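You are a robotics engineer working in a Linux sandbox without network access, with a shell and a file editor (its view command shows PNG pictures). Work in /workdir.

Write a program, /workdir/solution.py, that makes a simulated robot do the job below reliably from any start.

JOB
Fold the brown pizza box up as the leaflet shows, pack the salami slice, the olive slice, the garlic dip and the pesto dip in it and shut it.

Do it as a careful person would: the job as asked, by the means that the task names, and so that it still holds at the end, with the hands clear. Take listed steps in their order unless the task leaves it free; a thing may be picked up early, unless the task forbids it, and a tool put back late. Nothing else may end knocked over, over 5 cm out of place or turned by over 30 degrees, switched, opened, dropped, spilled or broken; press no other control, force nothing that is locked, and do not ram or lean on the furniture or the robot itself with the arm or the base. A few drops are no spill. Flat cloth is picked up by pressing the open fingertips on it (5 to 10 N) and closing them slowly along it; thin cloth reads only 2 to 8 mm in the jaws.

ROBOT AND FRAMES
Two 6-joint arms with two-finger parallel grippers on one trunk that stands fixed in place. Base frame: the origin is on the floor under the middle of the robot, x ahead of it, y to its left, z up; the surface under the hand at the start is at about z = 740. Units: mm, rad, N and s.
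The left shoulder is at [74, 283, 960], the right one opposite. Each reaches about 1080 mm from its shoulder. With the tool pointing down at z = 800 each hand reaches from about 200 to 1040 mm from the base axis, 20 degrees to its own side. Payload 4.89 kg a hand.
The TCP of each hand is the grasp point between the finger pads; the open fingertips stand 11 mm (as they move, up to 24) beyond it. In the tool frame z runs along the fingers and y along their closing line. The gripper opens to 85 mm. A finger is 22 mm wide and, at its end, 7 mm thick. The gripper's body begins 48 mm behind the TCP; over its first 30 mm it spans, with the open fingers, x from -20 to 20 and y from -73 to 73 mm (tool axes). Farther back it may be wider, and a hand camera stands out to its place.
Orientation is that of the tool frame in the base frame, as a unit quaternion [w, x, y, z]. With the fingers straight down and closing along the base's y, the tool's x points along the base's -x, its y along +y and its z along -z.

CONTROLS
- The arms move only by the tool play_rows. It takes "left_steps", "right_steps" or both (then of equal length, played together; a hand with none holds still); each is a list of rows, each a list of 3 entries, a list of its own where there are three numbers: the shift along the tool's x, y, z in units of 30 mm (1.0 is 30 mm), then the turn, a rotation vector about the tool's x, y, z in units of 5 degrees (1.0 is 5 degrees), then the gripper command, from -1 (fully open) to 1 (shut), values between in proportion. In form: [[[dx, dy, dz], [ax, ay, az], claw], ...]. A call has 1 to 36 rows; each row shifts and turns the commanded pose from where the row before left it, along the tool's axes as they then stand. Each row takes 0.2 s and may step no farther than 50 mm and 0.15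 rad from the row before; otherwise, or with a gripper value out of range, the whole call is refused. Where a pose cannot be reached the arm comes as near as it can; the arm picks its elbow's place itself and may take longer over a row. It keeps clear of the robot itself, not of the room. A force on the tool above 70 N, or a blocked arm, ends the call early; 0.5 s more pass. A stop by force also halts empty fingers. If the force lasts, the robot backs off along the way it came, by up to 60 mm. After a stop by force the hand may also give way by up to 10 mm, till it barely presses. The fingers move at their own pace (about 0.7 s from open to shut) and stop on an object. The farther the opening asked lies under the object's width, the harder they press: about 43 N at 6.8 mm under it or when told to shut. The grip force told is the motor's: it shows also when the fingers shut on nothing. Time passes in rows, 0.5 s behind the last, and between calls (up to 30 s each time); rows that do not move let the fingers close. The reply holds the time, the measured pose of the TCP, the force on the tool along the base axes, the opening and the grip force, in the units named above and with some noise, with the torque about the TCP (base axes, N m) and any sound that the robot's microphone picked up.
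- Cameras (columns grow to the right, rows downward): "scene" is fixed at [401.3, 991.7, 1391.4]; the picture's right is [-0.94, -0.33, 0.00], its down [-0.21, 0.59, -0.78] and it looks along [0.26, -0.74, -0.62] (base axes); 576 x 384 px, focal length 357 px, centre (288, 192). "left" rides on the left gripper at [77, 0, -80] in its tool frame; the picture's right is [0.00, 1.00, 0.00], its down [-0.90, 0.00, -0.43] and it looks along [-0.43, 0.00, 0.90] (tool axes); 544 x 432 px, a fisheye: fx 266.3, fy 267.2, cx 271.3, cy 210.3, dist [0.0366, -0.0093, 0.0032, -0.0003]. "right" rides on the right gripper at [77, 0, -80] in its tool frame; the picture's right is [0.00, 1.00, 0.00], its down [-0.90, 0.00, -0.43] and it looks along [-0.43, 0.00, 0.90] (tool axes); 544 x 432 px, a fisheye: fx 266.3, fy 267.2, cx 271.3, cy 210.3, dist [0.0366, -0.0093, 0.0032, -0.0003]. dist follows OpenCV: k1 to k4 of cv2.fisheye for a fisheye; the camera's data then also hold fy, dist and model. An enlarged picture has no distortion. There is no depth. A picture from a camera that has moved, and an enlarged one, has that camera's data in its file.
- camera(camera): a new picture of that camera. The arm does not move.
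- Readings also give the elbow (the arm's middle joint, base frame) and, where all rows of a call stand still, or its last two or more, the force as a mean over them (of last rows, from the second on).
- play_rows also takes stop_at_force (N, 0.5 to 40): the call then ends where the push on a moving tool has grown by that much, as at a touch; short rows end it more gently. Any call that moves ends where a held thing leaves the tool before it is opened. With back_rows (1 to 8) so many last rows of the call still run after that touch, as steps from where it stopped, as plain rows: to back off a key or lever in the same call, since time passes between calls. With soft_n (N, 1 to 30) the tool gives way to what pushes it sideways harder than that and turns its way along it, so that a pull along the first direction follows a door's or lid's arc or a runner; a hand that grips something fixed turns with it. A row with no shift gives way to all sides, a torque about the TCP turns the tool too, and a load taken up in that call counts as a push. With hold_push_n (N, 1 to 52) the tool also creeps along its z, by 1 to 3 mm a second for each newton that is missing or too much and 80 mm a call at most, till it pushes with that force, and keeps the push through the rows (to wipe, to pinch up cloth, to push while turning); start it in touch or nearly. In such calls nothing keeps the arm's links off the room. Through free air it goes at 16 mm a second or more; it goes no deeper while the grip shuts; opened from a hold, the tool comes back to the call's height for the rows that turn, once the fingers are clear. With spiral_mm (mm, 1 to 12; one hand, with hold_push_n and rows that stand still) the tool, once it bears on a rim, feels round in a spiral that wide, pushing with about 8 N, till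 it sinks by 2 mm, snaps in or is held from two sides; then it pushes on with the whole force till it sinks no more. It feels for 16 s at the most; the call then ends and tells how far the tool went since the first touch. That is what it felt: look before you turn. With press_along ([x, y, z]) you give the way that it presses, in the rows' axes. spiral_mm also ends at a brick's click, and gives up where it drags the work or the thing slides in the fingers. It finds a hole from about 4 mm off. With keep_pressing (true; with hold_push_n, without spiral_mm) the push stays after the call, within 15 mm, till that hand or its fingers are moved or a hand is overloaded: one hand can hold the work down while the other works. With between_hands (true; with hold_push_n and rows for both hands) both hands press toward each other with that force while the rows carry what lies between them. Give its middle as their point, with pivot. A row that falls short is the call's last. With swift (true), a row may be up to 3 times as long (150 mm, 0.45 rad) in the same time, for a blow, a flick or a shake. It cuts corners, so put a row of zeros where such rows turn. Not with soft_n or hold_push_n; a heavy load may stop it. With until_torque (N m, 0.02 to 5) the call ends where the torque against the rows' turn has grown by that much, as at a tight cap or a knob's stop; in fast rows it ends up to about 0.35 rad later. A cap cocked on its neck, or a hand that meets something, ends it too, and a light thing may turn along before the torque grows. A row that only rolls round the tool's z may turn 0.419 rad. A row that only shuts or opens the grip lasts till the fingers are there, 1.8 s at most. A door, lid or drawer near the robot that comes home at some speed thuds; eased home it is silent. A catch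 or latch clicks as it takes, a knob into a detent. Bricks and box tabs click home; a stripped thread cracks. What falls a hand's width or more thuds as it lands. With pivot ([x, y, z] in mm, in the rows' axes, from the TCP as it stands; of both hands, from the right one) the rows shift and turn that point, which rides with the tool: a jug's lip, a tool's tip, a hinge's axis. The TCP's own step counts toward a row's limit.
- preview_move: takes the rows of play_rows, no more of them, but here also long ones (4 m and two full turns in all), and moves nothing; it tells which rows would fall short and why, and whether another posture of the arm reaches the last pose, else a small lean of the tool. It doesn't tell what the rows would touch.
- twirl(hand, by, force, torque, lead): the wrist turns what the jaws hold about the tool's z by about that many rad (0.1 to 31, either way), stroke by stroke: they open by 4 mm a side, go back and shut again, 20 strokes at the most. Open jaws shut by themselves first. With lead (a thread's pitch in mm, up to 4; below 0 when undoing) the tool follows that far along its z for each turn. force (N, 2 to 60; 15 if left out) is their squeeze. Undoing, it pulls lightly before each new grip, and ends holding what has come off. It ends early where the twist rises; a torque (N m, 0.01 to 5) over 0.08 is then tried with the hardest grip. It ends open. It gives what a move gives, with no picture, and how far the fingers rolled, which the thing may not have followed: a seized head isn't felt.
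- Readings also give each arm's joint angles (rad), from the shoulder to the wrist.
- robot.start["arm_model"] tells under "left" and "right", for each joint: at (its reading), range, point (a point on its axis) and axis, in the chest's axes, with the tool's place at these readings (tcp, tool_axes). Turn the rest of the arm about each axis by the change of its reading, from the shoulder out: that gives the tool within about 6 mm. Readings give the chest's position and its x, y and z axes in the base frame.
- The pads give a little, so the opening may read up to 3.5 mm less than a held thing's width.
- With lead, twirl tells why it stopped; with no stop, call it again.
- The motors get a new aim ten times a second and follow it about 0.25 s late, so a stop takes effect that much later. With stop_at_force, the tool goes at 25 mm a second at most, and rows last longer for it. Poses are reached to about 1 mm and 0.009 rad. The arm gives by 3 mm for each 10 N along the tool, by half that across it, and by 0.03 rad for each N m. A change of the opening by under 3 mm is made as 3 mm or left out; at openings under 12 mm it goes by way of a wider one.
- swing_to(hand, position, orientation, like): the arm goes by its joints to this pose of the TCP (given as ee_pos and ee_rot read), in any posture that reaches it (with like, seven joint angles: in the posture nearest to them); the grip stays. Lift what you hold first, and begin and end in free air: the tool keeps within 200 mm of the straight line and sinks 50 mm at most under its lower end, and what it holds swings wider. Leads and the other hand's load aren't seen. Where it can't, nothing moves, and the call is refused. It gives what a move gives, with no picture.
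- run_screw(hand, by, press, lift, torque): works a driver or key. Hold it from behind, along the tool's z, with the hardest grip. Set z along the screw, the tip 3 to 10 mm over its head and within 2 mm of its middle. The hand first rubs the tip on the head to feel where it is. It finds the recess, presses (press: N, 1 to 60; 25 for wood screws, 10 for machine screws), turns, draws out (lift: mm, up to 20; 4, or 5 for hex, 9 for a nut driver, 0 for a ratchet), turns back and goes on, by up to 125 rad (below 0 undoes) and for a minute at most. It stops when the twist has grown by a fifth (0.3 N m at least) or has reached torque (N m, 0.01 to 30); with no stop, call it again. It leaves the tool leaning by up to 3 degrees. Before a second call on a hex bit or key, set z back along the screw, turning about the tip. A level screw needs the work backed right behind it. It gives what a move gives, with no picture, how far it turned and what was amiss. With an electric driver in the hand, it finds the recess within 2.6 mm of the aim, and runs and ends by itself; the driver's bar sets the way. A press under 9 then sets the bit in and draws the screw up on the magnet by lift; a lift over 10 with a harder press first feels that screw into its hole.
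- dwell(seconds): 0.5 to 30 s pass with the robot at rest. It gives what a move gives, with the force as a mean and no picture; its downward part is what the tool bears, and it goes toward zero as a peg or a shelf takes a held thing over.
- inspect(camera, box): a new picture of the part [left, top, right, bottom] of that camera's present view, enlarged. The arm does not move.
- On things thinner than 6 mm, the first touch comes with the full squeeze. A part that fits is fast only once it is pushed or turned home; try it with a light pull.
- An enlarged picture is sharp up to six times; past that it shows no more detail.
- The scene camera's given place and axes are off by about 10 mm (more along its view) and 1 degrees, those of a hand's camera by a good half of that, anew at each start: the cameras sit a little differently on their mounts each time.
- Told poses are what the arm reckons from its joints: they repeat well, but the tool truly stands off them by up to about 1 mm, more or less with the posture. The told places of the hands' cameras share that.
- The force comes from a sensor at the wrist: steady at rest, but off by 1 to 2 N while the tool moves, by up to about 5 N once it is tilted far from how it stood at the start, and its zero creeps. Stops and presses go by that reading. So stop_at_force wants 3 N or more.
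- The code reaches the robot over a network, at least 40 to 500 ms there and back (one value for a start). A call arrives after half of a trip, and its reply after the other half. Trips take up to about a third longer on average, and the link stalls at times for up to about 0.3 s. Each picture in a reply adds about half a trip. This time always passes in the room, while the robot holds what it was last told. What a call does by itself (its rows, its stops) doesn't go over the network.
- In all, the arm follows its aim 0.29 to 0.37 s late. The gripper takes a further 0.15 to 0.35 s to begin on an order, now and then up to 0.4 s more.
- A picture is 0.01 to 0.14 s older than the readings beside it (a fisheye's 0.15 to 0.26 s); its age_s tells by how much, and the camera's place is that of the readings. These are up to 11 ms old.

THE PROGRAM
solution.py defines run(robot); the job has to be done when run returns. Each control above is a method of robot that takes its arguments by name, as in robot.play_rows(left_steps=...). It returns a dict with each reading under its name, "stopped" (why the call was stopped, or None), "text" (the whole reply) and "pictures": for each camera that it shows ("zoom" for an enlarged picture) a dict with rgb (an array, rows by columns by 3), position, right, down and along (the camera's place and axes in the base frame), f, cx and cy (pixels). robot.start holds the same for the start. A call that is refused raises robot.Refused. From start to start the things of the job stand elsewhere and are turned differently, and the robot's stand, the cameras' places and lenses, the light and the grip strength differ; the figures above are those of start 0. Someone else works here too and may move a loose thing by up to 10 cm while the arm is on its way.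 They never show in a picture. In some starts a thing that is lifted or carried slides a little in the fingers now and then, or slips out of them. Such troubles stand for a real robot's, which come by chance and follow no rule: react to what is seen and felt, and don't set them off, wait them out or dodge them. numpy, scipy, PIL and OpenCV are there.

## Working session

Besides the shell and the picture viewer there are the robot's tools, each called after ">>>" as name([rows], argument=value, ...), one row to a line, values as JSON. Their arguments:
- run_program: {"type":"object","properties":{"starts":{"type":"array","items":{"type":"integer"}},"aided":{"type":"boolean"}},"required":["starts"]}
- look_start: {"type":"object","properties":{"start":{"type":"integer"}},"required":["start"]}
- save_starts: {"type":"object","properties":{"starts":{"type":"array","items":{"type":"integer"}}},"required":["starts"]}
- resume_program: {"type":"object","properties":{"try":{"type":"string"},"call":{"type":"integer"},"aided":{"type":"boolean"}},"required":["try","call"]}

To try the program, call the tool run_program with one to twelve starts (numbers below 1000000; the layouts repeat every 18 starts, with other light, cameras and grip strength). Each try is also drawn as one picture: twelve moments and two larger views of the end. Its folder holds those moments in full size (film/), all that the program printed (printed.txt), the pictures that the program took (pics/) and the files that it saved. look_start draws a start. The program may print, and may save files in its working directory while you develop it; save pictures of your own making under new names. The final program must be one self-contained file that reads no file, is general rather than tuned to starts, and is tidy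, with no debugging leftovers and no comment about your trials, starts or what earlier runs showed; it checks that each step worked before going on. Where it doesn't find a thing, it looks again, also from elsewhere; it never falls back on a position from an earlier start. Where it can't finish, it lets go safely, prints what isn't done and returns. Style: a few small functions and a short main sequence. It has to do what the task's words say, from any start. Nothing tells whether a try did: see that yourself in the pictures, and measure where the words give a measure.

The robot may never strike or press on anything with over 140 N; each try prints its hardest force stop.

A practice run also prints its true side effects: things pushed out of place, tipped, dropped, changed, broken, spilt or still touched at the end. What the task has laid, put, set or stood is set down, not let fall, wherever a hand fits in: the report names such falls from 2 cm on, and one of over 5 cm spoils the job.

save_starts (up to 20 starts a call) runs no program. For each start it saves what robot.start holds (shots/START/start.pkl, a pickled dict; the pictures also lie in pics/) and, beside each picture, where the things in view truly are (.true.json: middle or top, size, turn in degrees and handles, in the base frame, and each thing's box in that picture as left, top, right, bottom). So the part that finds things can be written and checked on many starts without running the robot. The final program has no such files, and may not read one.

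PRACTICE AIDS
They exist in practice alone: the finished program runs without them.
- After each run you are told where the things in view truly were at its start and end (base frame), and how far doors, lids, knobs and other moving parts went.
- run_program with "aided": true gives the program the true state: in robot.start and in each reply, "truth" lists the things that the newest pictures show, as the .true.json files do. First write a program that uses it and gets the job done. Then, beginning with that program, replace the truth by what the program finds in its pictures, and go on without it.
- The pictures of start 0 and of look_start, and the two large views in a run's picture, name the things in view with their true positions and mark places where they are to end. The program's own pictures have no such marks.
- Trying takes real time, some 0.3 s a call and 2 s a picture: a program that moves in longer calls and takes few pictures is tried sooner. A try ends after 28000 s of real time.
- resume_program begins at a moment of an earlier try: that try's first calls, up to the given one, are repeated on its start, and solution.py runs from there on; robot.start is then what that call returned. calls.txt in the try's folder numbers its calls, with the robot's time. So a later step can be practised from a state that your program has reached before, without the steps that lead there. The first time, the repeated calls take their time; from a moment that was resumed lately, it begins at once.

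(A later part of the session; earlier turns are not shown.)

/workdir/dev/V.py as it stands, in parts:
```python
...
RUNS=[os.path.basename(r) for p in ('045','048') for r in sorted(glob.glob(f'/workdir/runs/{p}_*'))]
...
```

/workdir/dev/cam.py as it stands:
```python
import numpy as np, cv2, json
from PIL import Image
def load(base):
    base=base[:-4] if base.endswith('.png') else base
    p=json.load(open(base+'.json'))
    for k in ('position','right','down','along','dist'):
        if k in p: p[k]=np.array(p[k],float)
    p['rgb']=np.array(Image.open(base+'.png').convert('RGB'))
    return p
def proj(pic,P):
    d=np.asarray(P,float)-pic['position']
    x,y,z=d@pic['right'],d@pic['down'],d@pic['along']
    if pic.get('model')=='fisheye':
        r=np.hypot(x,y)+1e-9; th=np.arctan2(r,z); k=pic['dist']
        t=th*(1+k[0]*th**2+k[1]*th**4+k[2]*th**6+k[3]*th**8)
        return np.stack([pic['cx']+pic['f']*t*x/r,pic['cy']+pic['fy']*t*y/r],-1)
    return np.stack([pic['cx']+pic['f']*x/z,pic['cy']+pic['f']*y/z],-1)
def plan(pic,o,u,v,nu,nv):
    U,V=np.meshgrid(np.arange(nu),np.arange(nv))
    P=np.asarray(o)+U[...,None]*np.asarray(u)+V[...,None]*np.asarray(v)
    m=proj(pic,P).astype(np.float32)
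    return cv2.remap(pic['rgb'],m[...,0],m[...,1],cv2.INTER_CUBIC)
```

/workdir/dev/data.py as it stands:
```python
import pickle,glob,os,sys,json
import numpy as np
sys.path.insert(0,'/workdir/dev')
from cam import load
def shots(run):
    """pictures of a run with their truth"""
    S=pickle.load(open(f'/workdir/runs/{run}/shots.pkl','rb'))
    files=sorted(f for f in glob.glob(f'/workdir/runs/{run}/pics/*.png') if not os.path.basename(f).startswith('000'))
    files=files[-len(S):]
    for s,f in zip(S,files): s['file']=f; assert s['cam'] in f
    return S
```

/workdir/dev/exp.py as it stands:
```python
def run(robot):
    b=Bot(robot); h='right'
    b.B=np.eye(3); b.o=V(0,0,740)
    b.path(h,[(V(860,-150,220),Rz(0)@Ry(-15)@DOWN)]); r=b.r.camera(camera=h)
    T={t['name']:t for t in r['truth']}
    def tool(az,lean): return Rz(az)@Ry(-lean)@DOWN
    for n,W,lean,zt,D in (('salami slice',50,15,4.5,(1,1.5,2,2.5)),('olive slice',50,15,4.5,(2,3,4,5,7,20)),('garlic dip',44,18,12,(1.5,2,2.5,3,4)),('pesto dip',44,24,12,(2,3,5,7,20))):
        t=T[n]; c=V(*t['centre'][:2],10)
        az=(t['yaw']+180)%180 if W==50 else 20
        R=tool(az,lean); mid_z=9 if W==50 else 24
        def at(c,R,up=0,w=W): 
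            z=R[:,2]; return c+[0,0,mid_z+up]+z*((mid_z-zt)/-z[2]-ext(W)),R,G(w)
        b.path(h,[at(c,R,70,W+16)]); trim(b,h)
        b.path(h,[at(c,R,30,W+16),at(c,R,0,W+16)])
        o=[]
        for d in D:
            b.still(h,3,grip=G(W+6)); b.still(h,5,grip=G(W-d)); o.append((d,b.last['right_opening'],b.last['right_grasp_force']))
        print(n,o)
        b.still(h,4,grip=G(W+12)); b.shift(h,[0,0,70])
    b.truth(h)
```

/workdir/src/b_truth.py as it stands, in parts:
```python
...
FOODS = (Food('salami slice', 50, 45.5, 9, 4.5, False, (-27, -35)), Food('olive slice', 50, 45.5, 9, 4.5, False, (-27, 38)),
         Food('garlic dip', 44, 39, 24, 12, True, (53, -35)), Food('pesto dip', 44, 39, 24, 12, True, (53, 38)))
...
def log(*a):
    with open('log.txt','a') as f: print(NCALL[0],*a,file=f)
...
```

```bash
cd /workdir; cat dev/f0.py | head -30; grep -h "NOTE grip\|NOTE carried" runs/048_start1[13]/log.txt; cat > dev/g3.py <<'E'
exec(open('dev/V.py').read())
for r in RUNS:
    S=[s for s in shots(r) if s['tag']=='overview']
    if not S: continue
    L=[l.split() for l in open(f'runs/{r}/log.txt') if ' edge ' in l][0]; e=float(L[2]); pl=S[0]['place']; T={**S[0]['truth'],**S[1]['truth']}
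    print(r,e,pl-[e,0,0],*[np.round(np.array(T[f.name]['centre'][:2])-[e,pl[1]]) for f in FOODS if f.name in T])
E
python dev/g3.py
```

```text
exec(open('dev/V.py').read())
import pickle
M=pickle.load(open('dev/mounts.pkl','rb'))
NAMES=['salami slice','olive slice','garlic dip','pesto dip']
def food_cases(tags):
    for r in RUNS:
        if (r,'right') not in M: continue
        for i,s in enumerate(shots(r)):
            if s['tag'] in tags:
                T={n:s['truth'][n] for n in NAMES if n in s['truth']}
                tcp=s['tcp']['right'][0]
                near=min(T,key=lambda n:np.linalg.norm(np.cross(vec(*T[n]['centre'])-tcp,s['tcp']['right'][1][:,2]))) if T else None
                yield r,i,s,T,near
if __name__=='__main__':
    ims={n:[] for n in NAMES}
    for r,i,s,T,n in food_cases(['low']):
        t=T[n]; p=pic(s,M[r,'right'][1]); z=t['foot_top_z'][0]+(16 if 'slice' in n else 27)
        V,U=np.mgrid[-40:40:.7,-65:65:.7]
        P=np.stack([U,V,0*U],-1)@rot('z',t['yaw']).T+vec(*t['centre'][:2],z)
        ims[n].append(sample(p['rgb'],project(p,P)))
    print({n:len(v) for n,v in ims.items()})
    save(sum([(v+v)[:18] for v in ims.values()],[]),9)
    save([cv2.resize(np.mean(v,0),None,fx=4,fy=4,interpolation=cv2.INTER_CUBIC) for v in ims.values()],2,'dev/m2.png')
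186 NOTE grip 45.9 1.7
189 NOTE carried 45.9 1.7
204 NOTE grip 45.9 1.5
207 NOTE carried 45.9 1.6
221 NOTE grip 43.7 14.4
224 NOTE carried 43.7 14.1
238 NOTE grip 43.3 13.6
241 NOTE carried 43.3 14.4
186 NOTE grip 46.0 2.1
189 NOTE carried 46.0 1.5
203 NOTE grip 46.0 2.2
206 NOTE carried 46.0 0.9
220 NOTE grip 43.6 15.3
223 NOTE carried 43.6 15.8
237 NOTE grip 43.2 12.5
240 NOTE carried 43.2 11.9
048_start11 600.0 [113.34 146.99  17.62] [ 334. -360.] [ 254. -342.] [ 166. -359.] [ 141. -282.]
048_start13 550.0 [109.14 158.99  16.51] [ 189. -351.] [ 262. -312.] [ 318. -242.] [ 386. -285.]
048_start16 550.0 [111.34 188.59  16.7 ] [ 150. -231.] [ 231. -245.] [ 319. -225.] [ 346. -301.]
048_start18 500.0 [113.33 252.79  20.84] [ 421. -361.] [ 343. -336.] [ 253. -345.] [ 236. -266.]
048_start2 600.0 [112.94 147.19  17.96] [ 307. -372.] [ 226. -366.] [ 140. -394.] [ 105. -322.]
048_start28 500.0 [156.95 172.39  14.44] [ 297. -283.] [ 219. -309.] [ 152. -369.] [  92. -316.]
048_start35 500.0 [157.75 171.99  14.48] [ 116. -398.] [ 196. -377.] [ 267. -322.] [ 323. -379.]
048_start4 550.0 [110.54 159.19  16.51] [ 284. -228.] [ 203. -240.] [ 126. -287.] [  77. -223.]
048_start5 650.0 [111.53 136.19  20.36] [ 302. -354.] [ 223. -335.] [ 134. -351.] [ 110. -274.]
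048_start7 600.0 [110.94 144.19  18.24] [ 306. -369.] [ 229. -341.] [ 139. -346.] [ 125. -267.]
048_start9 650.0 [111.93 137.59  20.07] [  73. -326.] [ 155. -322.] [ 236. -283.] [ 279. -351.]
```

```bash
cd /workdir; cat src/exp.py; sed -n '/crease_wall_top/,/seat/p' runs/048_start18/log.txt | cut -c1-150 | head -16; echo; sed -n '/crease_wall_top/,/seat/p' runs/048_start11/log.txt | cut -c1-150| head -16; echo; grep shut_lid runs/048_start11/log.txt | cut -c1-150; echo;  grep shut_lid runs/048_start4/log.txt | cut -c1-150; tail -3 runs/048_start4/log.txt
```

```text
def both(bot,tag):
    for c in (RIGHT,): T=shot(bot,c,tag)
def run(robot):
    bot=Bot(robot); bot.gap[LEFT]=50; bot.place=vec(611.5,263.3,0.7); floor=14.2-14.2-1.7
    floor=12.7-outer_tip(-142.5,0,4)[0][2]
    bot.aim[RIGHT]=bot.to_base(outer_tip(-142.5,floor,4))[:2]; bot.gap[RIGHT]=85
    both(bot,'')
    bot.stay(RIGHT,2); both(bot,'')
    for p in [(-143.5,floor,5,75),(-143.5,floor,6,65),(-143.5,floor,7,55),(-142.5,floor,7,55)]:
        bot.path(RIGHT,[outer_tip(*p)],step=2); both(bot,str(p))
    bot.path(RIGHT,[outer_tip(-143.5,floor,4),outer_tip(-142.5,floor,4)],step=2); both(bot,'open')
    roll_wall(bot,0); both(bot,'rolled')
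83 crease_wall_top r (0.3 -164.4 21.2) d (0.3 -0.0 0.5) F (0.3 -0.3 0.7) op 85.1 | (-3.8 -3.3 43.8) 
84 crease_wall_top r (0.4 -163.6 14.2) d (0.0 0.0 0.0) F (0.2 -1.6 2.1) op 85.1 | (-3.7 -3.2 43.8) TOUCH
85 crease_wall_top r (0.6 -93.3 61.7) d (0.6 -3.2 3.7) F (-1.0 -10.5 8.0) op 85.8 | (-2.8 -0.2 42.7) 
86 crease_wall_top r (0.9 -105.4 20.6) d (0.9 -4.5 7.9) F (-0.8 -16.1 16.4) op 85.8 | (-3.7 0.7 44.6) 
87 roll_wall r (0.0 -92.9 83.7) d (0.0 -1.3 3.5) F (-1.2 -2.7 6.6) op 83.5 | (-4.0 1.1 45.2) 
88 roll_wall r (0.3 -86.1 59.1) d (0.3 0.9 8.8) F (0.1 1.2 14.8) op 27.5 | (-3.7 0.7 45.2) 
89 roll_wall r (0.2 -87.5 47.6) d (0.2 0.0 10.2) F (-0.8 -2.5 18.7) op 33.9 | (-3.3 0.9 44.8) 
90 roll_wall r (0.4 -88.3 47.7) d (0.4 4.2 6.0) F (3.3 12.2 9.1) op 33.9 | (-4.0 0.3 45.6) 
91 roll_wall r (0.3 -88.8 47.7) d (0.3 4.2 6.2) F (2.9 10.6 9.6) op 33.9 | (-3.5 -1.4 45.9) 
91 NOTE pinch 33.9
92 roll_wall r (0.4 -88.5 47.6) d (0.4 -1.0 10.2) F (-1.8 -6.3 19.3) op 34.6 | (-3.2 -0.4 45.0) 
93 roll_wall r (0.4 -88.7 47.6) d (0.4 3.8 5.9) F (3.3 11.6 9.4) op 34.6 | (-3.7 -1.3 45.7) 
94 roll_wall r (0.3 -89.3 47.7) d (0.3 3.7 6.2) F (2.6 10.5 9.7) op 34.6 | (-3.5 -2.2 45.9) 
94 NOTE pinch 34.6
95 roll_wall r (0.4 -89.0 47.6) d (0.4 -1.5 10.2) F (-2.1 -6.1 19.5) op 34.6 | (-2.9 -1.6 44.8) 
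96 roll_wall r (0.4 -89.1 47.6) d (0.4 3.4 5.9) F (0.8 9.4 9.9) op 34.6 | (-3.6 -2.2 45.8) 

90 crease_wall_top r (-0.0 -164.6 20.7) d (-0.0 -0.3 -0.0) F (0.2 -0.0 0.4) op 85.1 | (-4.7 -1.9 44.3) 
91 crease_wall_top r (0.0 -164.0 13.8) d (0.0 0.0 0.0) F (0.2 -0.6 1.2) op 85.1 | (-4.3 -2.0 44.1) TOUCH
92 crease_wall_top r (1.1 -93.2 61.3) d (1.1 -3.2 3.3) F (-1.8 -8.5 7.0) op 85.5 | (-3.6 -0.9 43.6) 
93 crease_wall_top r (1.1 -105.6 15.1) d (1.1 -4.8 2.8) F (-1.8 -10.6 6.9) op 85.5 | (-4.1 -0.2 43.4) 
94 roll_wall r (0.3 -93.6 80.3) d (0.3 -2.0 0.1) F (3.2 -4.1 0.2) op 85.1 | (-4.6 -0.0 43.9) 
95 roll_wall r (0.1 -85.9 51.8) d (0.1 1.1 1.5) F (1.1 5.4 1.7) op 25.2 | (-4.7 -0.3 43.5) 
96 roll_wall r (0.6 -87.0 39.4) d (0.6 0.5 2.0) F (0.3 2.6 3.5) op 24.4 | (-4.5 -0.2 43.5) 
97 roll_wall r (0.1 -89.7 40.6) d (0.1 2.8 -1.1) F (3.7 9.1 -2.9) op 17.0 | (-4.8 -1.1 44.1) 
98 roll_wall r (0.2 -93.0 41.0) d (0.2 -0.0 -0.5) F (-0.7 2.4 -2.3) op 9.2 | (-4.3 -1.4 43.5) 
98 NOTE pinch 9.2
99 draw_tabs_down r (0.3 -93.0 40.8) d (0.3 -0.0 7.3) F (-4.7 0.8 14.2) op 9.2 | (-4.3 -1.1 43.3) 
100 draw_tabs_down r (-0.2 -94.1 98.1) d (-0.2 -1.1 0.4) F (-0.1 -0.1 -0.3) op 40.3 | (-4.0 -1.2 43.1) 
101 seat_front r (0.8 -92.5 84.5) d (0.8 -0.4 0.1) F (0.0 0.1 0.2) op 0.0 | (-4.6 -1.2 43.9) 

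255 shut_lid r (-0.3 -130.1 42.5) d (-0.3 0.0 -0.3) F (0.8 -1.3 0.7) op 51.1 | (-0.1 -0.1 0.7) 
256 shut_lid r (0.3 -114.4 42.6) d (0.3 -0.3 -0.2) F (0.9 -2.4 0.9) op 51.1 | (-0.3 -0.2 0.9) 
257 shut_lid l (-0.2 377.9 99.6) d (-0.2 -1.7 1.1) F (1.1 -1.6 0.3) op 49.6 | (1.0 -1.3 0.4) 
258 shut_lid l (0.2 106.1 68.3) d (0.2 2.2 1.2) F (-0.1 4.3 3.3) op 50.0 | (0.9 -5.2 0.1) 
259 shut_lid l (0.2 89.1 67.5) d (0.2 2.2 0.4) F (1.3 3.0 1.4) op 60.3 | (0.8 -5.8 1.1) 
260 shut_lid r (-0.6 -79.1 184.9) d (-0.6 0.4 0.1) F (-0.1 -0.6 0.0) op 62.5 | (-0.5 -0.4 2.6) 
261 shut_lid r (-0.1 -74.5 128.0) d (-0.1 0.1 0.5) F (0.6 -0.9 0.8) op 48.8 | (-0.2 -1.3 0.7) 
262 shut_lid r (-0.2 -95.7 80.5) d (-0.2 -0.0 0.8) F (0.4 -1.2 2.7) op 21.8 | (-0.3 -1.5 0.7) 
263 shut_lid r (-0.1 -63.1 108.1) d (-0.1 0.3 0.1) F (0.6 -0.8 0.2) op 0.0 | (0.8 -1.2 0.4) 
264 shut_lid r (-0.4 -63.1 77.6) d (-0.4 0.2 0.6) F (0.3 -1.1 1.2) op 0.0 | (0.5 -1.1 0.3) 
265 shut_lid l (0.6 177.7 257.0) d (0.6 0.8 -0.1) F (0.9 -1.1 0.1) op 62.5 | (0.5 -0.8 0.6) 
266 shut_lid r (0.2 -93.4 177.1) d (0.2 -0.0 0.1) F (0.4 -0.9 0.0) op 0.0 | (0.5 -1.0 0.7) 

247 shut_lid r (-0.4 -129.1 43.4) d (-0.4 1.1 0.6) F (0.7 0.7 0.7) op 50.7 | (0.3 -0.6 -0.3) 
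248 shut_lid r (0.2 -114.9 43.0) d (0.2 -0.8 0.2) F (0.7 -0.1 1.1) op 50.7 | (0.5 -0.6 -0.5) 
249 shut_lid l (0.3 378.1 98.9) d (0.3 -1.5 0.4) F (-0.2 -0.2 0.5) op 50.1 | (0.4 0.5 0.2) 
250 shut_lid l (-0.2 105.6 68.8) d (-0.2 1.7 1.7) F (0.7 4.9 2.1) op 50.7 | (0.4 -3.5 0.7) 
251 shut_lid l (-0.2 88.5 67.7) d (-0.2 1.6 0.6) F (0.6 4.5 1.1) op 60.3 | (0.0 -4.3 0.6) 
252 shut_lid r (-0.8 -80.1 184.0) d (-0.8 -0.6 -0.8) F (0.5 0.2 -0.2) op 62.7 | (-0.1 0.0 1.9) 
253 shut_lid r (0.2 -75.7 131.3) d (0.2 -1.1 3.8) F (-0.1 -3.7 8.0) op 64.5 | (0.0 0.0 0.1) 
254 shut_lid r (0.8 -94.5 88.2) d (0.8 1.2 8.5) F (1.1 6.0 18.0) op 52.8 | (0.0 0.0 0.3) 
255 shut_lid r (1.3 -68.0 114.6) d (1.3 -4.6 6.6) F (0.5 -11.9 12.5) op 60.9 | (1.6 9.4 -0.7) 
256 shut_lid r (0.9 -64.4 84.2) d (0.9 -1.1 7.2) F (0.6 -1.1 13.7) op 72.0 | (0.7 1.2 0.7) 
257 shut_lid l (0.1 176.8 256.7) d (0.1 -0.1 -0.4) F (0.1 0.1 0.5) op 61.5 | (1.4 -1.7 14.8) 
258 shut_lid r (-0.5 -86.5 151.1) d (0.0 0.0 0.0) F (-0.0 0.3 0.0) op 7.2 | (-0.0 -0.1 0.3) stopped in row 3 (right hand): the held thing left the too
259 shut_lid r (0.0 -93.0 177.4) d (0.0 0.4 0.4) F (0.5 0.5 0.0) op 0.0 | (-0.3 -0.2 0.3) 
264 look l (35.0 110.1 300.1) d (0.0 0.1 0.1) F (0.4 -0.8 -0.7) op 85.2 | (0.3 -0.1 0.0) 
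265 T shut FL=66 FW=89 IW=90 LFE=90 LID=45 LW=91 RFE=90 RW=88 WT=89
265    at (660.4 157.1 17.0)
```

```bash
cd /workdir; for r in runs/04[0-8]_*; do [ -f $r/log.txt ] && echo $r $(grep -h "NOTE grip" $r/log.txt | cut -d' ' -f4,5 | tr '\n' '|'); done; ls runs | grep ^04[0-2]; cat runs/04[01]_*/printed.txt | cut -c1-160 | head -50; python - <<'E'
import json
T=json.load(open('/workdir/shots/0/pics/000_scene.true.json'))['things']
for t in T:
    if 'slice' in t['name'] or 'dip' in t['name']: print(t)
E
```

```text
runs/042_start0
runs/042_start12
runs/043_start0 44.9 3.3|46.0 2.1|43.6 20.3|43.6 20.2|
runs/043_start12 44.9 2.8|46.0 2.1|43.2 15.3|43.2 18.5|
runs/043_start15 46.0 1.4|
runs/043_start8 46.1 1.7|44.9 1.9|43.5 11.9|39.3 0.1|
runs/044_start15
runs/045_start0 46.0 2.4|44.9 2.0|43.6 20.4|43.6 20.5|
runs/045_start1 46.0 1.7|46.4 1.7|43.6 15.3|43.6 13.4|
runs/045_start10 46.5 0.8|45.8 2.1|43.8 15.9|43.0 16.2|
runs/045_start14 46.5 1.4|46.5 1.7|42.9 9.4|42.9 8.0|
runs/045_start15 45.6 2.0|
runs/045_start17 46.0 1.8|45.2 1.9|43.6 15.4|43.6 15.1|
runs/045_start3 45.8 1.3|44.4 1.4|43.8 15.7|43.0 15.2|
runs/045_start8 44.9 2.6|46.1 1.4|43.5 13.6|43.2 12.2|
runs/046_start0
runs/047_start15 46.0 1.5|
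runs/048_start11 45.9 1.7|45.9 1.5|43.7 14.4|43.3 13.6|
runs/048_start13 46.0 2.1|46.0 2.2|43.6 15.3|43.2 12.5|
runs/048_start16 46.1 2.1|46.3 1.1|42.7 9.1|43.2 9.6|
runs/048_start18 45.1 2.0|46.1 1.6|43.5 13.4|43.5 14.1|
runs/048_start2 46.0 2.3|46.0 2.0|43.6 22.2|43.6 24.0|
runs/048_start28 46.0 1.2|46.0 1.4|43.6 15.8|43.1 12.5|
runs/048_start35 46.0 1.2|46.0 1.7|43.7 11.9|43.7 11.4|
runs/048_start4 45.9 1.4|45.9 1.9|43.5 10.4|43.5 9.7|
runs/048_start5 45.9 1.7|45.9 1.4|43.2 13.0|42.9 11.0|
runs/048_start6
runs/048_start7 46.8 1.3|46.4 1.3|43.2 7.8|43.6 8.1|
runs/048_start9 46.0 1.6|46.0 1.1|43.2 8.5|42.9 8.4|
040_start12
041_start12
042_start0
042_start12
1   T @764,193 BW=38 FL=66 FW=89 IW=91 LBE=85 LS=89 RBE=85 RS=89 WT=88
3   T @764,193 FL=66 FW=89 LW=91 RW=90 WT=88
7 top of slice r (790.7 -80.0 50.7) d (0.0 0.0 0.0) F (0.6 0.2 0.1) op 0.0 | (1.1 -0.6 -1.3) TOUCH
9 down r (792.7 -84.1 35.5) d (0.8 0.1 0.6) F (1.0 0.5 0.6) op 66.8 | (0.9 -0.9 -1.7) 
   ask 54 op 54.4 force 0.0
   ask 49 op 49.6 force 1.1
12 lifted r (792.2 -84.1 93.1) d (0.3 0.1 0.2) F (0.9 0.6 -0.7) op 49.6 | (0.4 -0.2 -1.1) 
   op 49.6 force 0.5
13   T @764,193 FL=66 FW=89 IW=91 RW=90 WT=88
14 over r (746.7 147.3 36.0) d (0.4 -0.0 0.1) F (1.5 0.1 0.8) op 49.6 | (1.1 -0.6 -1.3) 
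15 set r (747.0 147.4 30.6) d (0.0 0.0 0.0) F (1.9 0.5 0.5) op 49.6 | (0.9 -0.6 -1.3) TOUCH
18   T @765,191 BW=36 FL=66 FW=89 IW=91 LBE=85 LFE=90 LS=89 RBE=85 RS=89 WT=88
[('salami slice', array([ -60., -219.,  760.]), -94.0, 0)]
20 down r (871.7 -68.6 34.7) d (-0.2 -0.4 -0.2) F (1.0 0.5 0.6) op 66.8 | (0.8 -0.7 -1.4) 
   ask 54 op 54.4 force 0.0
   ask 49 op 49.6 force 0.1
23 lifted r (872.2 -68.5 92.9) d (0.3 -0.3 -0.0) F (0.6 0.5 -1.0) op 49.9 | (0.5 -0.7 -1.6) 
   op 49.9 force 0.1
24   T @765,191 FL=66 FW=89 IW=91 LW=91 RW=90 WT=88
25 over r (722.2 215.9 35.1) d (1.4 0.1 -0.8) F (1.6 0.9 0.3) op 49.9 | (0.3 -0.4 -1.1) 
26 set r (722.6 215.8 32.1) d (0.0 0.0 0.0) F (1.9 0.5 -0.6) op 49.9 | (0.2 -0.9 -1.7) TOUCH
29   T @765,191 BW=36 FL=66 FW=89 IW=91 LBE=85 LFE=90 LS=89 RBE=85 RS=89 WT=88
[('olive slice', array([-26.,  37., 753.]), -160.0, 0)]
31 down r (943.5 -13.9 43.1) d (0.3 0.1 0.0) F (2.0 0.5 0.4) op 60.8 | (0.9 -0.6 -1.4) 
   ask 48 op 48.8 force 0.0
   ask 43 op 43.2 force 1.2
34 lifted r (943.3 -14.0 100.7) d (0.1 0.0 -0.4) F (1.5 0.5 0.2) op 43.2 | (0.8 -0.7 -1.4) 
   op 43.2 force 0.7
35   T @765,191 FL=66 FW=89 IW=91 LW=91 RS=89 RW=90 WT=88
36 over r (825.3 176.3 43.3) d (1.0 -0.1 -0.8) F (1.4 0.5 0.8) op 43.2 | (0.3 -0.9 -1.5) 
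37 set r (825.6 176.2 35.7) d (1.3 -0.2 0.6) F (1.5 -0.2 2.3) op 43.2 | (0.6 -1.0 -1.7) 
40   T @765,191 BW=36 FL=66 FW=89 IW=91 LBE=85 LS=89 RBE=85 RS=89 RW=90 WT=88
[('garlic dip', array([ 55., -36., 756.]), -78.0, 0)]
42 down r (994.6 -75.0 42.6) d (-0.9 0.3 0.3) F (1.8 0.4 1.2) op 60.0 | (0.6 -1.2 -1.5) 
   ask 48 op 48.0 force 0.2
   ask 43 op 43.2 force 0.1
45 lifted r (994.9 -75.3 99.4) d (-0.6 -0.0 -0.9) F (2.1 0.0 0.2) op 43.2 | (0.8 -0.9 -1.4) 
   op 43.2 force 0.3
46   T @765,191 FL=66 FW=89 IW=91 LW=91 RW=90 WT=88
47 over r (797.3 244.0 43.4) d (-0.9 -0.6 0.1) F (2.1 0.3 0.5) op 43.2 | (0.7 -1.0 -1.2) 
48 set r (797.2 244.1 34.0) d (-1.0 -0.5 -0.3) F (2.0 0.5 1.4) op 43.2 | (0.8 -0.7 -1.2) 
51   T @765,191 BW=36 FL=66 FW=89 IW=91 LBE=85 LS=89 RBE=85 RS=89 RW=90 WT=88
[('pesto dip', array([ 53.,  37., 756.]), -81.0, 0)]
53   T @765,191 BW=36 FL=66 FW=89 IW=91 LBE=85 LS=89 LW=91 RBE=85 RS=89 WT=88
salami slice [(1, 49.2, 0.5), (1.5, 48.4, 0.9), (2, 46.4, 1.4), (2.5, 48.0, 1.5)]
25  r (871.5 -68.7 34.8) d (-0.4 -0.5 -0.1) F (0.9 0.2 -0.4) op 43.2 | (0.9 -0.5 -1.5) stopped in row 5 (right hand): the held thing left the tool; the commande
olive slice [(2, 48.0, 1.5), (3, 47.2, 0.9), (4, 45.1, 2.2), (5, 45.6, 2.3), (7, 43.2, 0.5), (20, 31.9, 8.5)]
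garlic dip [(1.5, 43.2, 1.5), (2, 43.2, 2.6), (2.5, 43.2, 5.2), (3, 43.2, 9.6), (4, 43.2, 11.4)]
pesto dip [(2, 43.2, 2.6), (3, 43.2, 6.7), (5, 43.2, 18.4), (7, 43.2, 24.4), (20, 43.2, 39.9)]
58   T @764,193 FL=66 FW=89 IW=91 LW=91 RW=90 WT=88
{'name': 'salami slice', 'centre': [921.0, -108.0, 760.0], 'size': [100.0, 50.0, 21.0], 'yaw': 73.0, 'tilt': 0, 'foot_top_z': [750.0, 771.0], 'box': [245, 115, 271, 131]}
{'name': 'olive slice', 'centre': [843.0, -83.0, 760.0], 'size': [100.0, 50.0, 21.0], 'yaw': 73.0, 'tilt': 0, 'foot_top_z': [750.0, 771.0], 'box': [261, 121, 289, 138]}
{'name': 'garlic dip', 'centre': [753.0, -92.0, 763.0], 'size': [44.0, 44.0, 27.0], 'yaw': 73.0, 'tilt': 0, 'foot_top_z': [750.0, 777.0], 'box': [293, 125, 304, 137]}
{'name': 'pesto dip', 'centre': [736.0, -13.0, 763.0], 'size': [44.0, 44.0, 27.0], 'yaw': 73.0, 'tilt': 0, 'foot_top_z': [750.0, 777.0], 'box': [290, 136, 304, 149]}
```

```bash
cd /workdir; python - <<'E'
import pickle,numpy as np
for k in range(18):
    s=pickle.load(open(f'shots/{k}/start.pkl','rb')); print(k,s['left_ee_pos'],s['right_ee_pos'],s['left_ee_rot'],s['right_ee_rot'])
p=s['pictures']['left']; print({k:type(v).__name__ for k,v in p.items()})
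E
cat runs/049_start4/log.txt | cut -c1-150 | tail -15; grep -h "NOTE seat" runs/04[58]*/log.txt | awk '{print $4}' | tr '\n' ' '; echo; for r in runs/048*; do grep -A3 "turn_tray" $r/log.txt | grep " at " | head -1; done
```

```text
0 [571.8, 337.7, 1003.1] [720.5, -251.0, 985.2] [0.001, -0.001, 1.0, 0.0] [0.0, 0.0, 1.0, 0.0]
1 [646.3, 207.1, 984.4] [669.3, -348.4, 1048.8] [0.0, 0.0, 1.0, 0.0] [0.0, 0.0, 1.0, 0.001]
2 [585.2, 154.1, 1000.9] [593.8, -346.3, 1065.3] [0.0, 0.0, 1.0, -0.001] [0.0, 0.0, 1.0, 0.0]
3 [614.8, 185.0, 1045.7] [634.2, -333.3, 1035.4] [0.0, 0.0, 1.0, 0.0] [0.0, 0.0, 1.0, 0.0]
4 [642.6, 283.4, 1050.6] [635.9, -286.7, 998.0] [0.0, 0.0, 1.0, 0.0] [0.0, 0.0, 1.0, 0.0]
5 [534.3, 170.2, 1054.5] [694.0, -368.7, 1061.4] [0.001, -0.001, 1.0, 0.0] [0.0, -0.001, 1.0, -0.001]
6 [546.3, 125.6, 993.9] [517.2, -214.5, 1081.1] [0.0, 0.0, 1.0, 0.0] [-0.001, 0.001, 1.0, 0.0]
7 [526.4, 191.6, 975.6] [570.3, -256.1, 976.1] [-0.001, 0.0, 1.0, 0.0] [0.0, 0.0, 1.0, 0.0]
8 [595.3, 261.7, 990.6] [627.3, -254.2, 1046.6] [0.0, 0.0, 1.0, 0.0] [0.001, 0.0, 1.0, 0.0]
9 [683.4, 262.3, 1056.2] [699.3, -397.8, 1045.2] [0.0, 0.0, 1.0, 0.0] [0.0, 0.0, 1.0, 0.0]
10 [712.6, 274.7, 996.3] [521.9, -205.7, 1032.2] [0.0, -0.001, 1.0, 0.001] [0.001, 0.001, 1.0, 0.0]
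11 [633.4, 174.0, 1008.6] [593.8, -262.4, 998.1] [0.0, 0.0, 1.0, 0.0] [0.0, 0.0, 1.0, 0.0]
12 [540.8, 377.5, 994.9] [639.9, -206.9, 999.8] [0.0, 0.0, 1.0, 0.0] [0.0, 0.0, 1.0, 0.0]
13 [596.7, 297.9, 986.2] [648.2, -334.1, 1012.2] [0.0, -0.001, 1.0, 0.0] [0.0, 0.0, 1.0, 0.0]
14 [635.2, 200.5, 975.9] [633.1, -382.8, 1030.8] [0.0, -0.001, 1.0, 0.0] [0.0, -0.001, 1.0, -0.001]
15 [596.1, 202.2, 1066.4] [518.4, -351.5, 1036.8] [0.0, 0.0, 1.0, 0.0] [0.0, 0.0, 1.0, 0.0]
16 [593.0, 325.6, 990.8] [613.8, -148.9, 1004.4] [0.0, -0.001, 1.0, 0.0] [0.001, 0.001, 1.0, 0.0]
17 [544.0, 135.3, 998.5] [602.6, -308.9, 992.4] [0.0, 0.0, 1.0, 0.0] [0.0, 0.0, 1.0, 0.0]
{'position': 'ndarray', 'right': 'ndarray', 'down': 'ndarray', 'along': 'ndarray', 'f': 'float', 'cx': 'float', 'cy': 'float', 'fy': 'float', 'dist': 'ndarray', 'model': 'str', 'age_s': 'float', 'rgb': 'ndarray'}
7 T 48 BW=90 FW=90 IW=92 LBE=90 LFE=90 LID=39 LW=93 RBE=90 RFE=90 WT=87
8 T 48 BW=90 FL=66 FW=90 LBE=90 LID=39 LS=90 LW=93 RBE=90 RW=90 WT=87
9 run l (0.1 87.6 67.1) d (0.1 0.8 0.0) F (-0.3 2.7 2.0) op 64.5 | (0.4 -2.8 0.9) 
10 T 24 BW=90 FL=66 FW=90 LBE=90 LID=64 LS=90 LW=93 RBE=90 RW=90 WT=87
11 T 24 BW=90 FL=66 FW=90 LBE=90 LID=64 LS=90 LW=93 RBE=90 RW=90 WT=87
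12 T 24 BW=90 FL=66 FW=90 LBE=90 LID=64 LS=90 LW=93 RBE=90 RW=90 WT=87
13 run r (-0.3 -79.9 184.0) d (-0.3 -0.4 -0.8) F (0.5 -0.5 -0.4) op 62.7 | (0.1 -0.2 1.9) 
14 T 24b BW=90 FL=66 FW=89 LBE=90 LID=62 LS=90 LW=93 RBE=90 RW=90 WT=87
15 T 24b BW=90 FL=66 FW=89 LBE=90 LID=62 LS=90 LW=93 RBE=90 RW=90 WT=87
16 T 24b BW=90 FL=66 FW=89 IW=92 LBE=90 LID=62 LS=90 LW=93 WT=87
16 [663.0, 150.0, 741.0] 17.0
17 run r (0.5 -74.4 127.5) d (0.5 0.1 -0.0) F (0.3 -0.7 1.1) op 48.9 | (0.2 0.0 0.2) 
18 T 22 BW=90 FL=72 FW=89 IW=92 LBE=90 LID=67 LS=90 LW=93 WT=87
19 T 22 BW=90 FL=72 FW=89 IW=92 LBE=90 LID=67 LS=90 LW=93 WT=87
20 T 22 BW=90 FL=72 FW=89 IW=92 LBE=90 LID=67 LS=90 LW=93 WT=87
53.9 52.0 52.7 52.3 52.0 52.5 52.5 52.8 52.0 52.0 52.5 52.6 52.2 51.6 52.1 51.8 51.9 52.0 52.2 
117    at (707.7 145.0 17.5)
118    at (654.1 157.8 16.1)
110    at (656.7 187.2 15.9)
119    at (592.0 246.0 13.7)
111    at (707.1 146.0 17.7)
111    at (605.0 170.0 13.7)
117    at (605.4 169.2 14.0)
110    at (655.9 158.2 15.8)
111    at (756.3 135.2 19.7)
114    at (705.9 145.8 18.1)
119    at (756.3 136.4 19.5)
```

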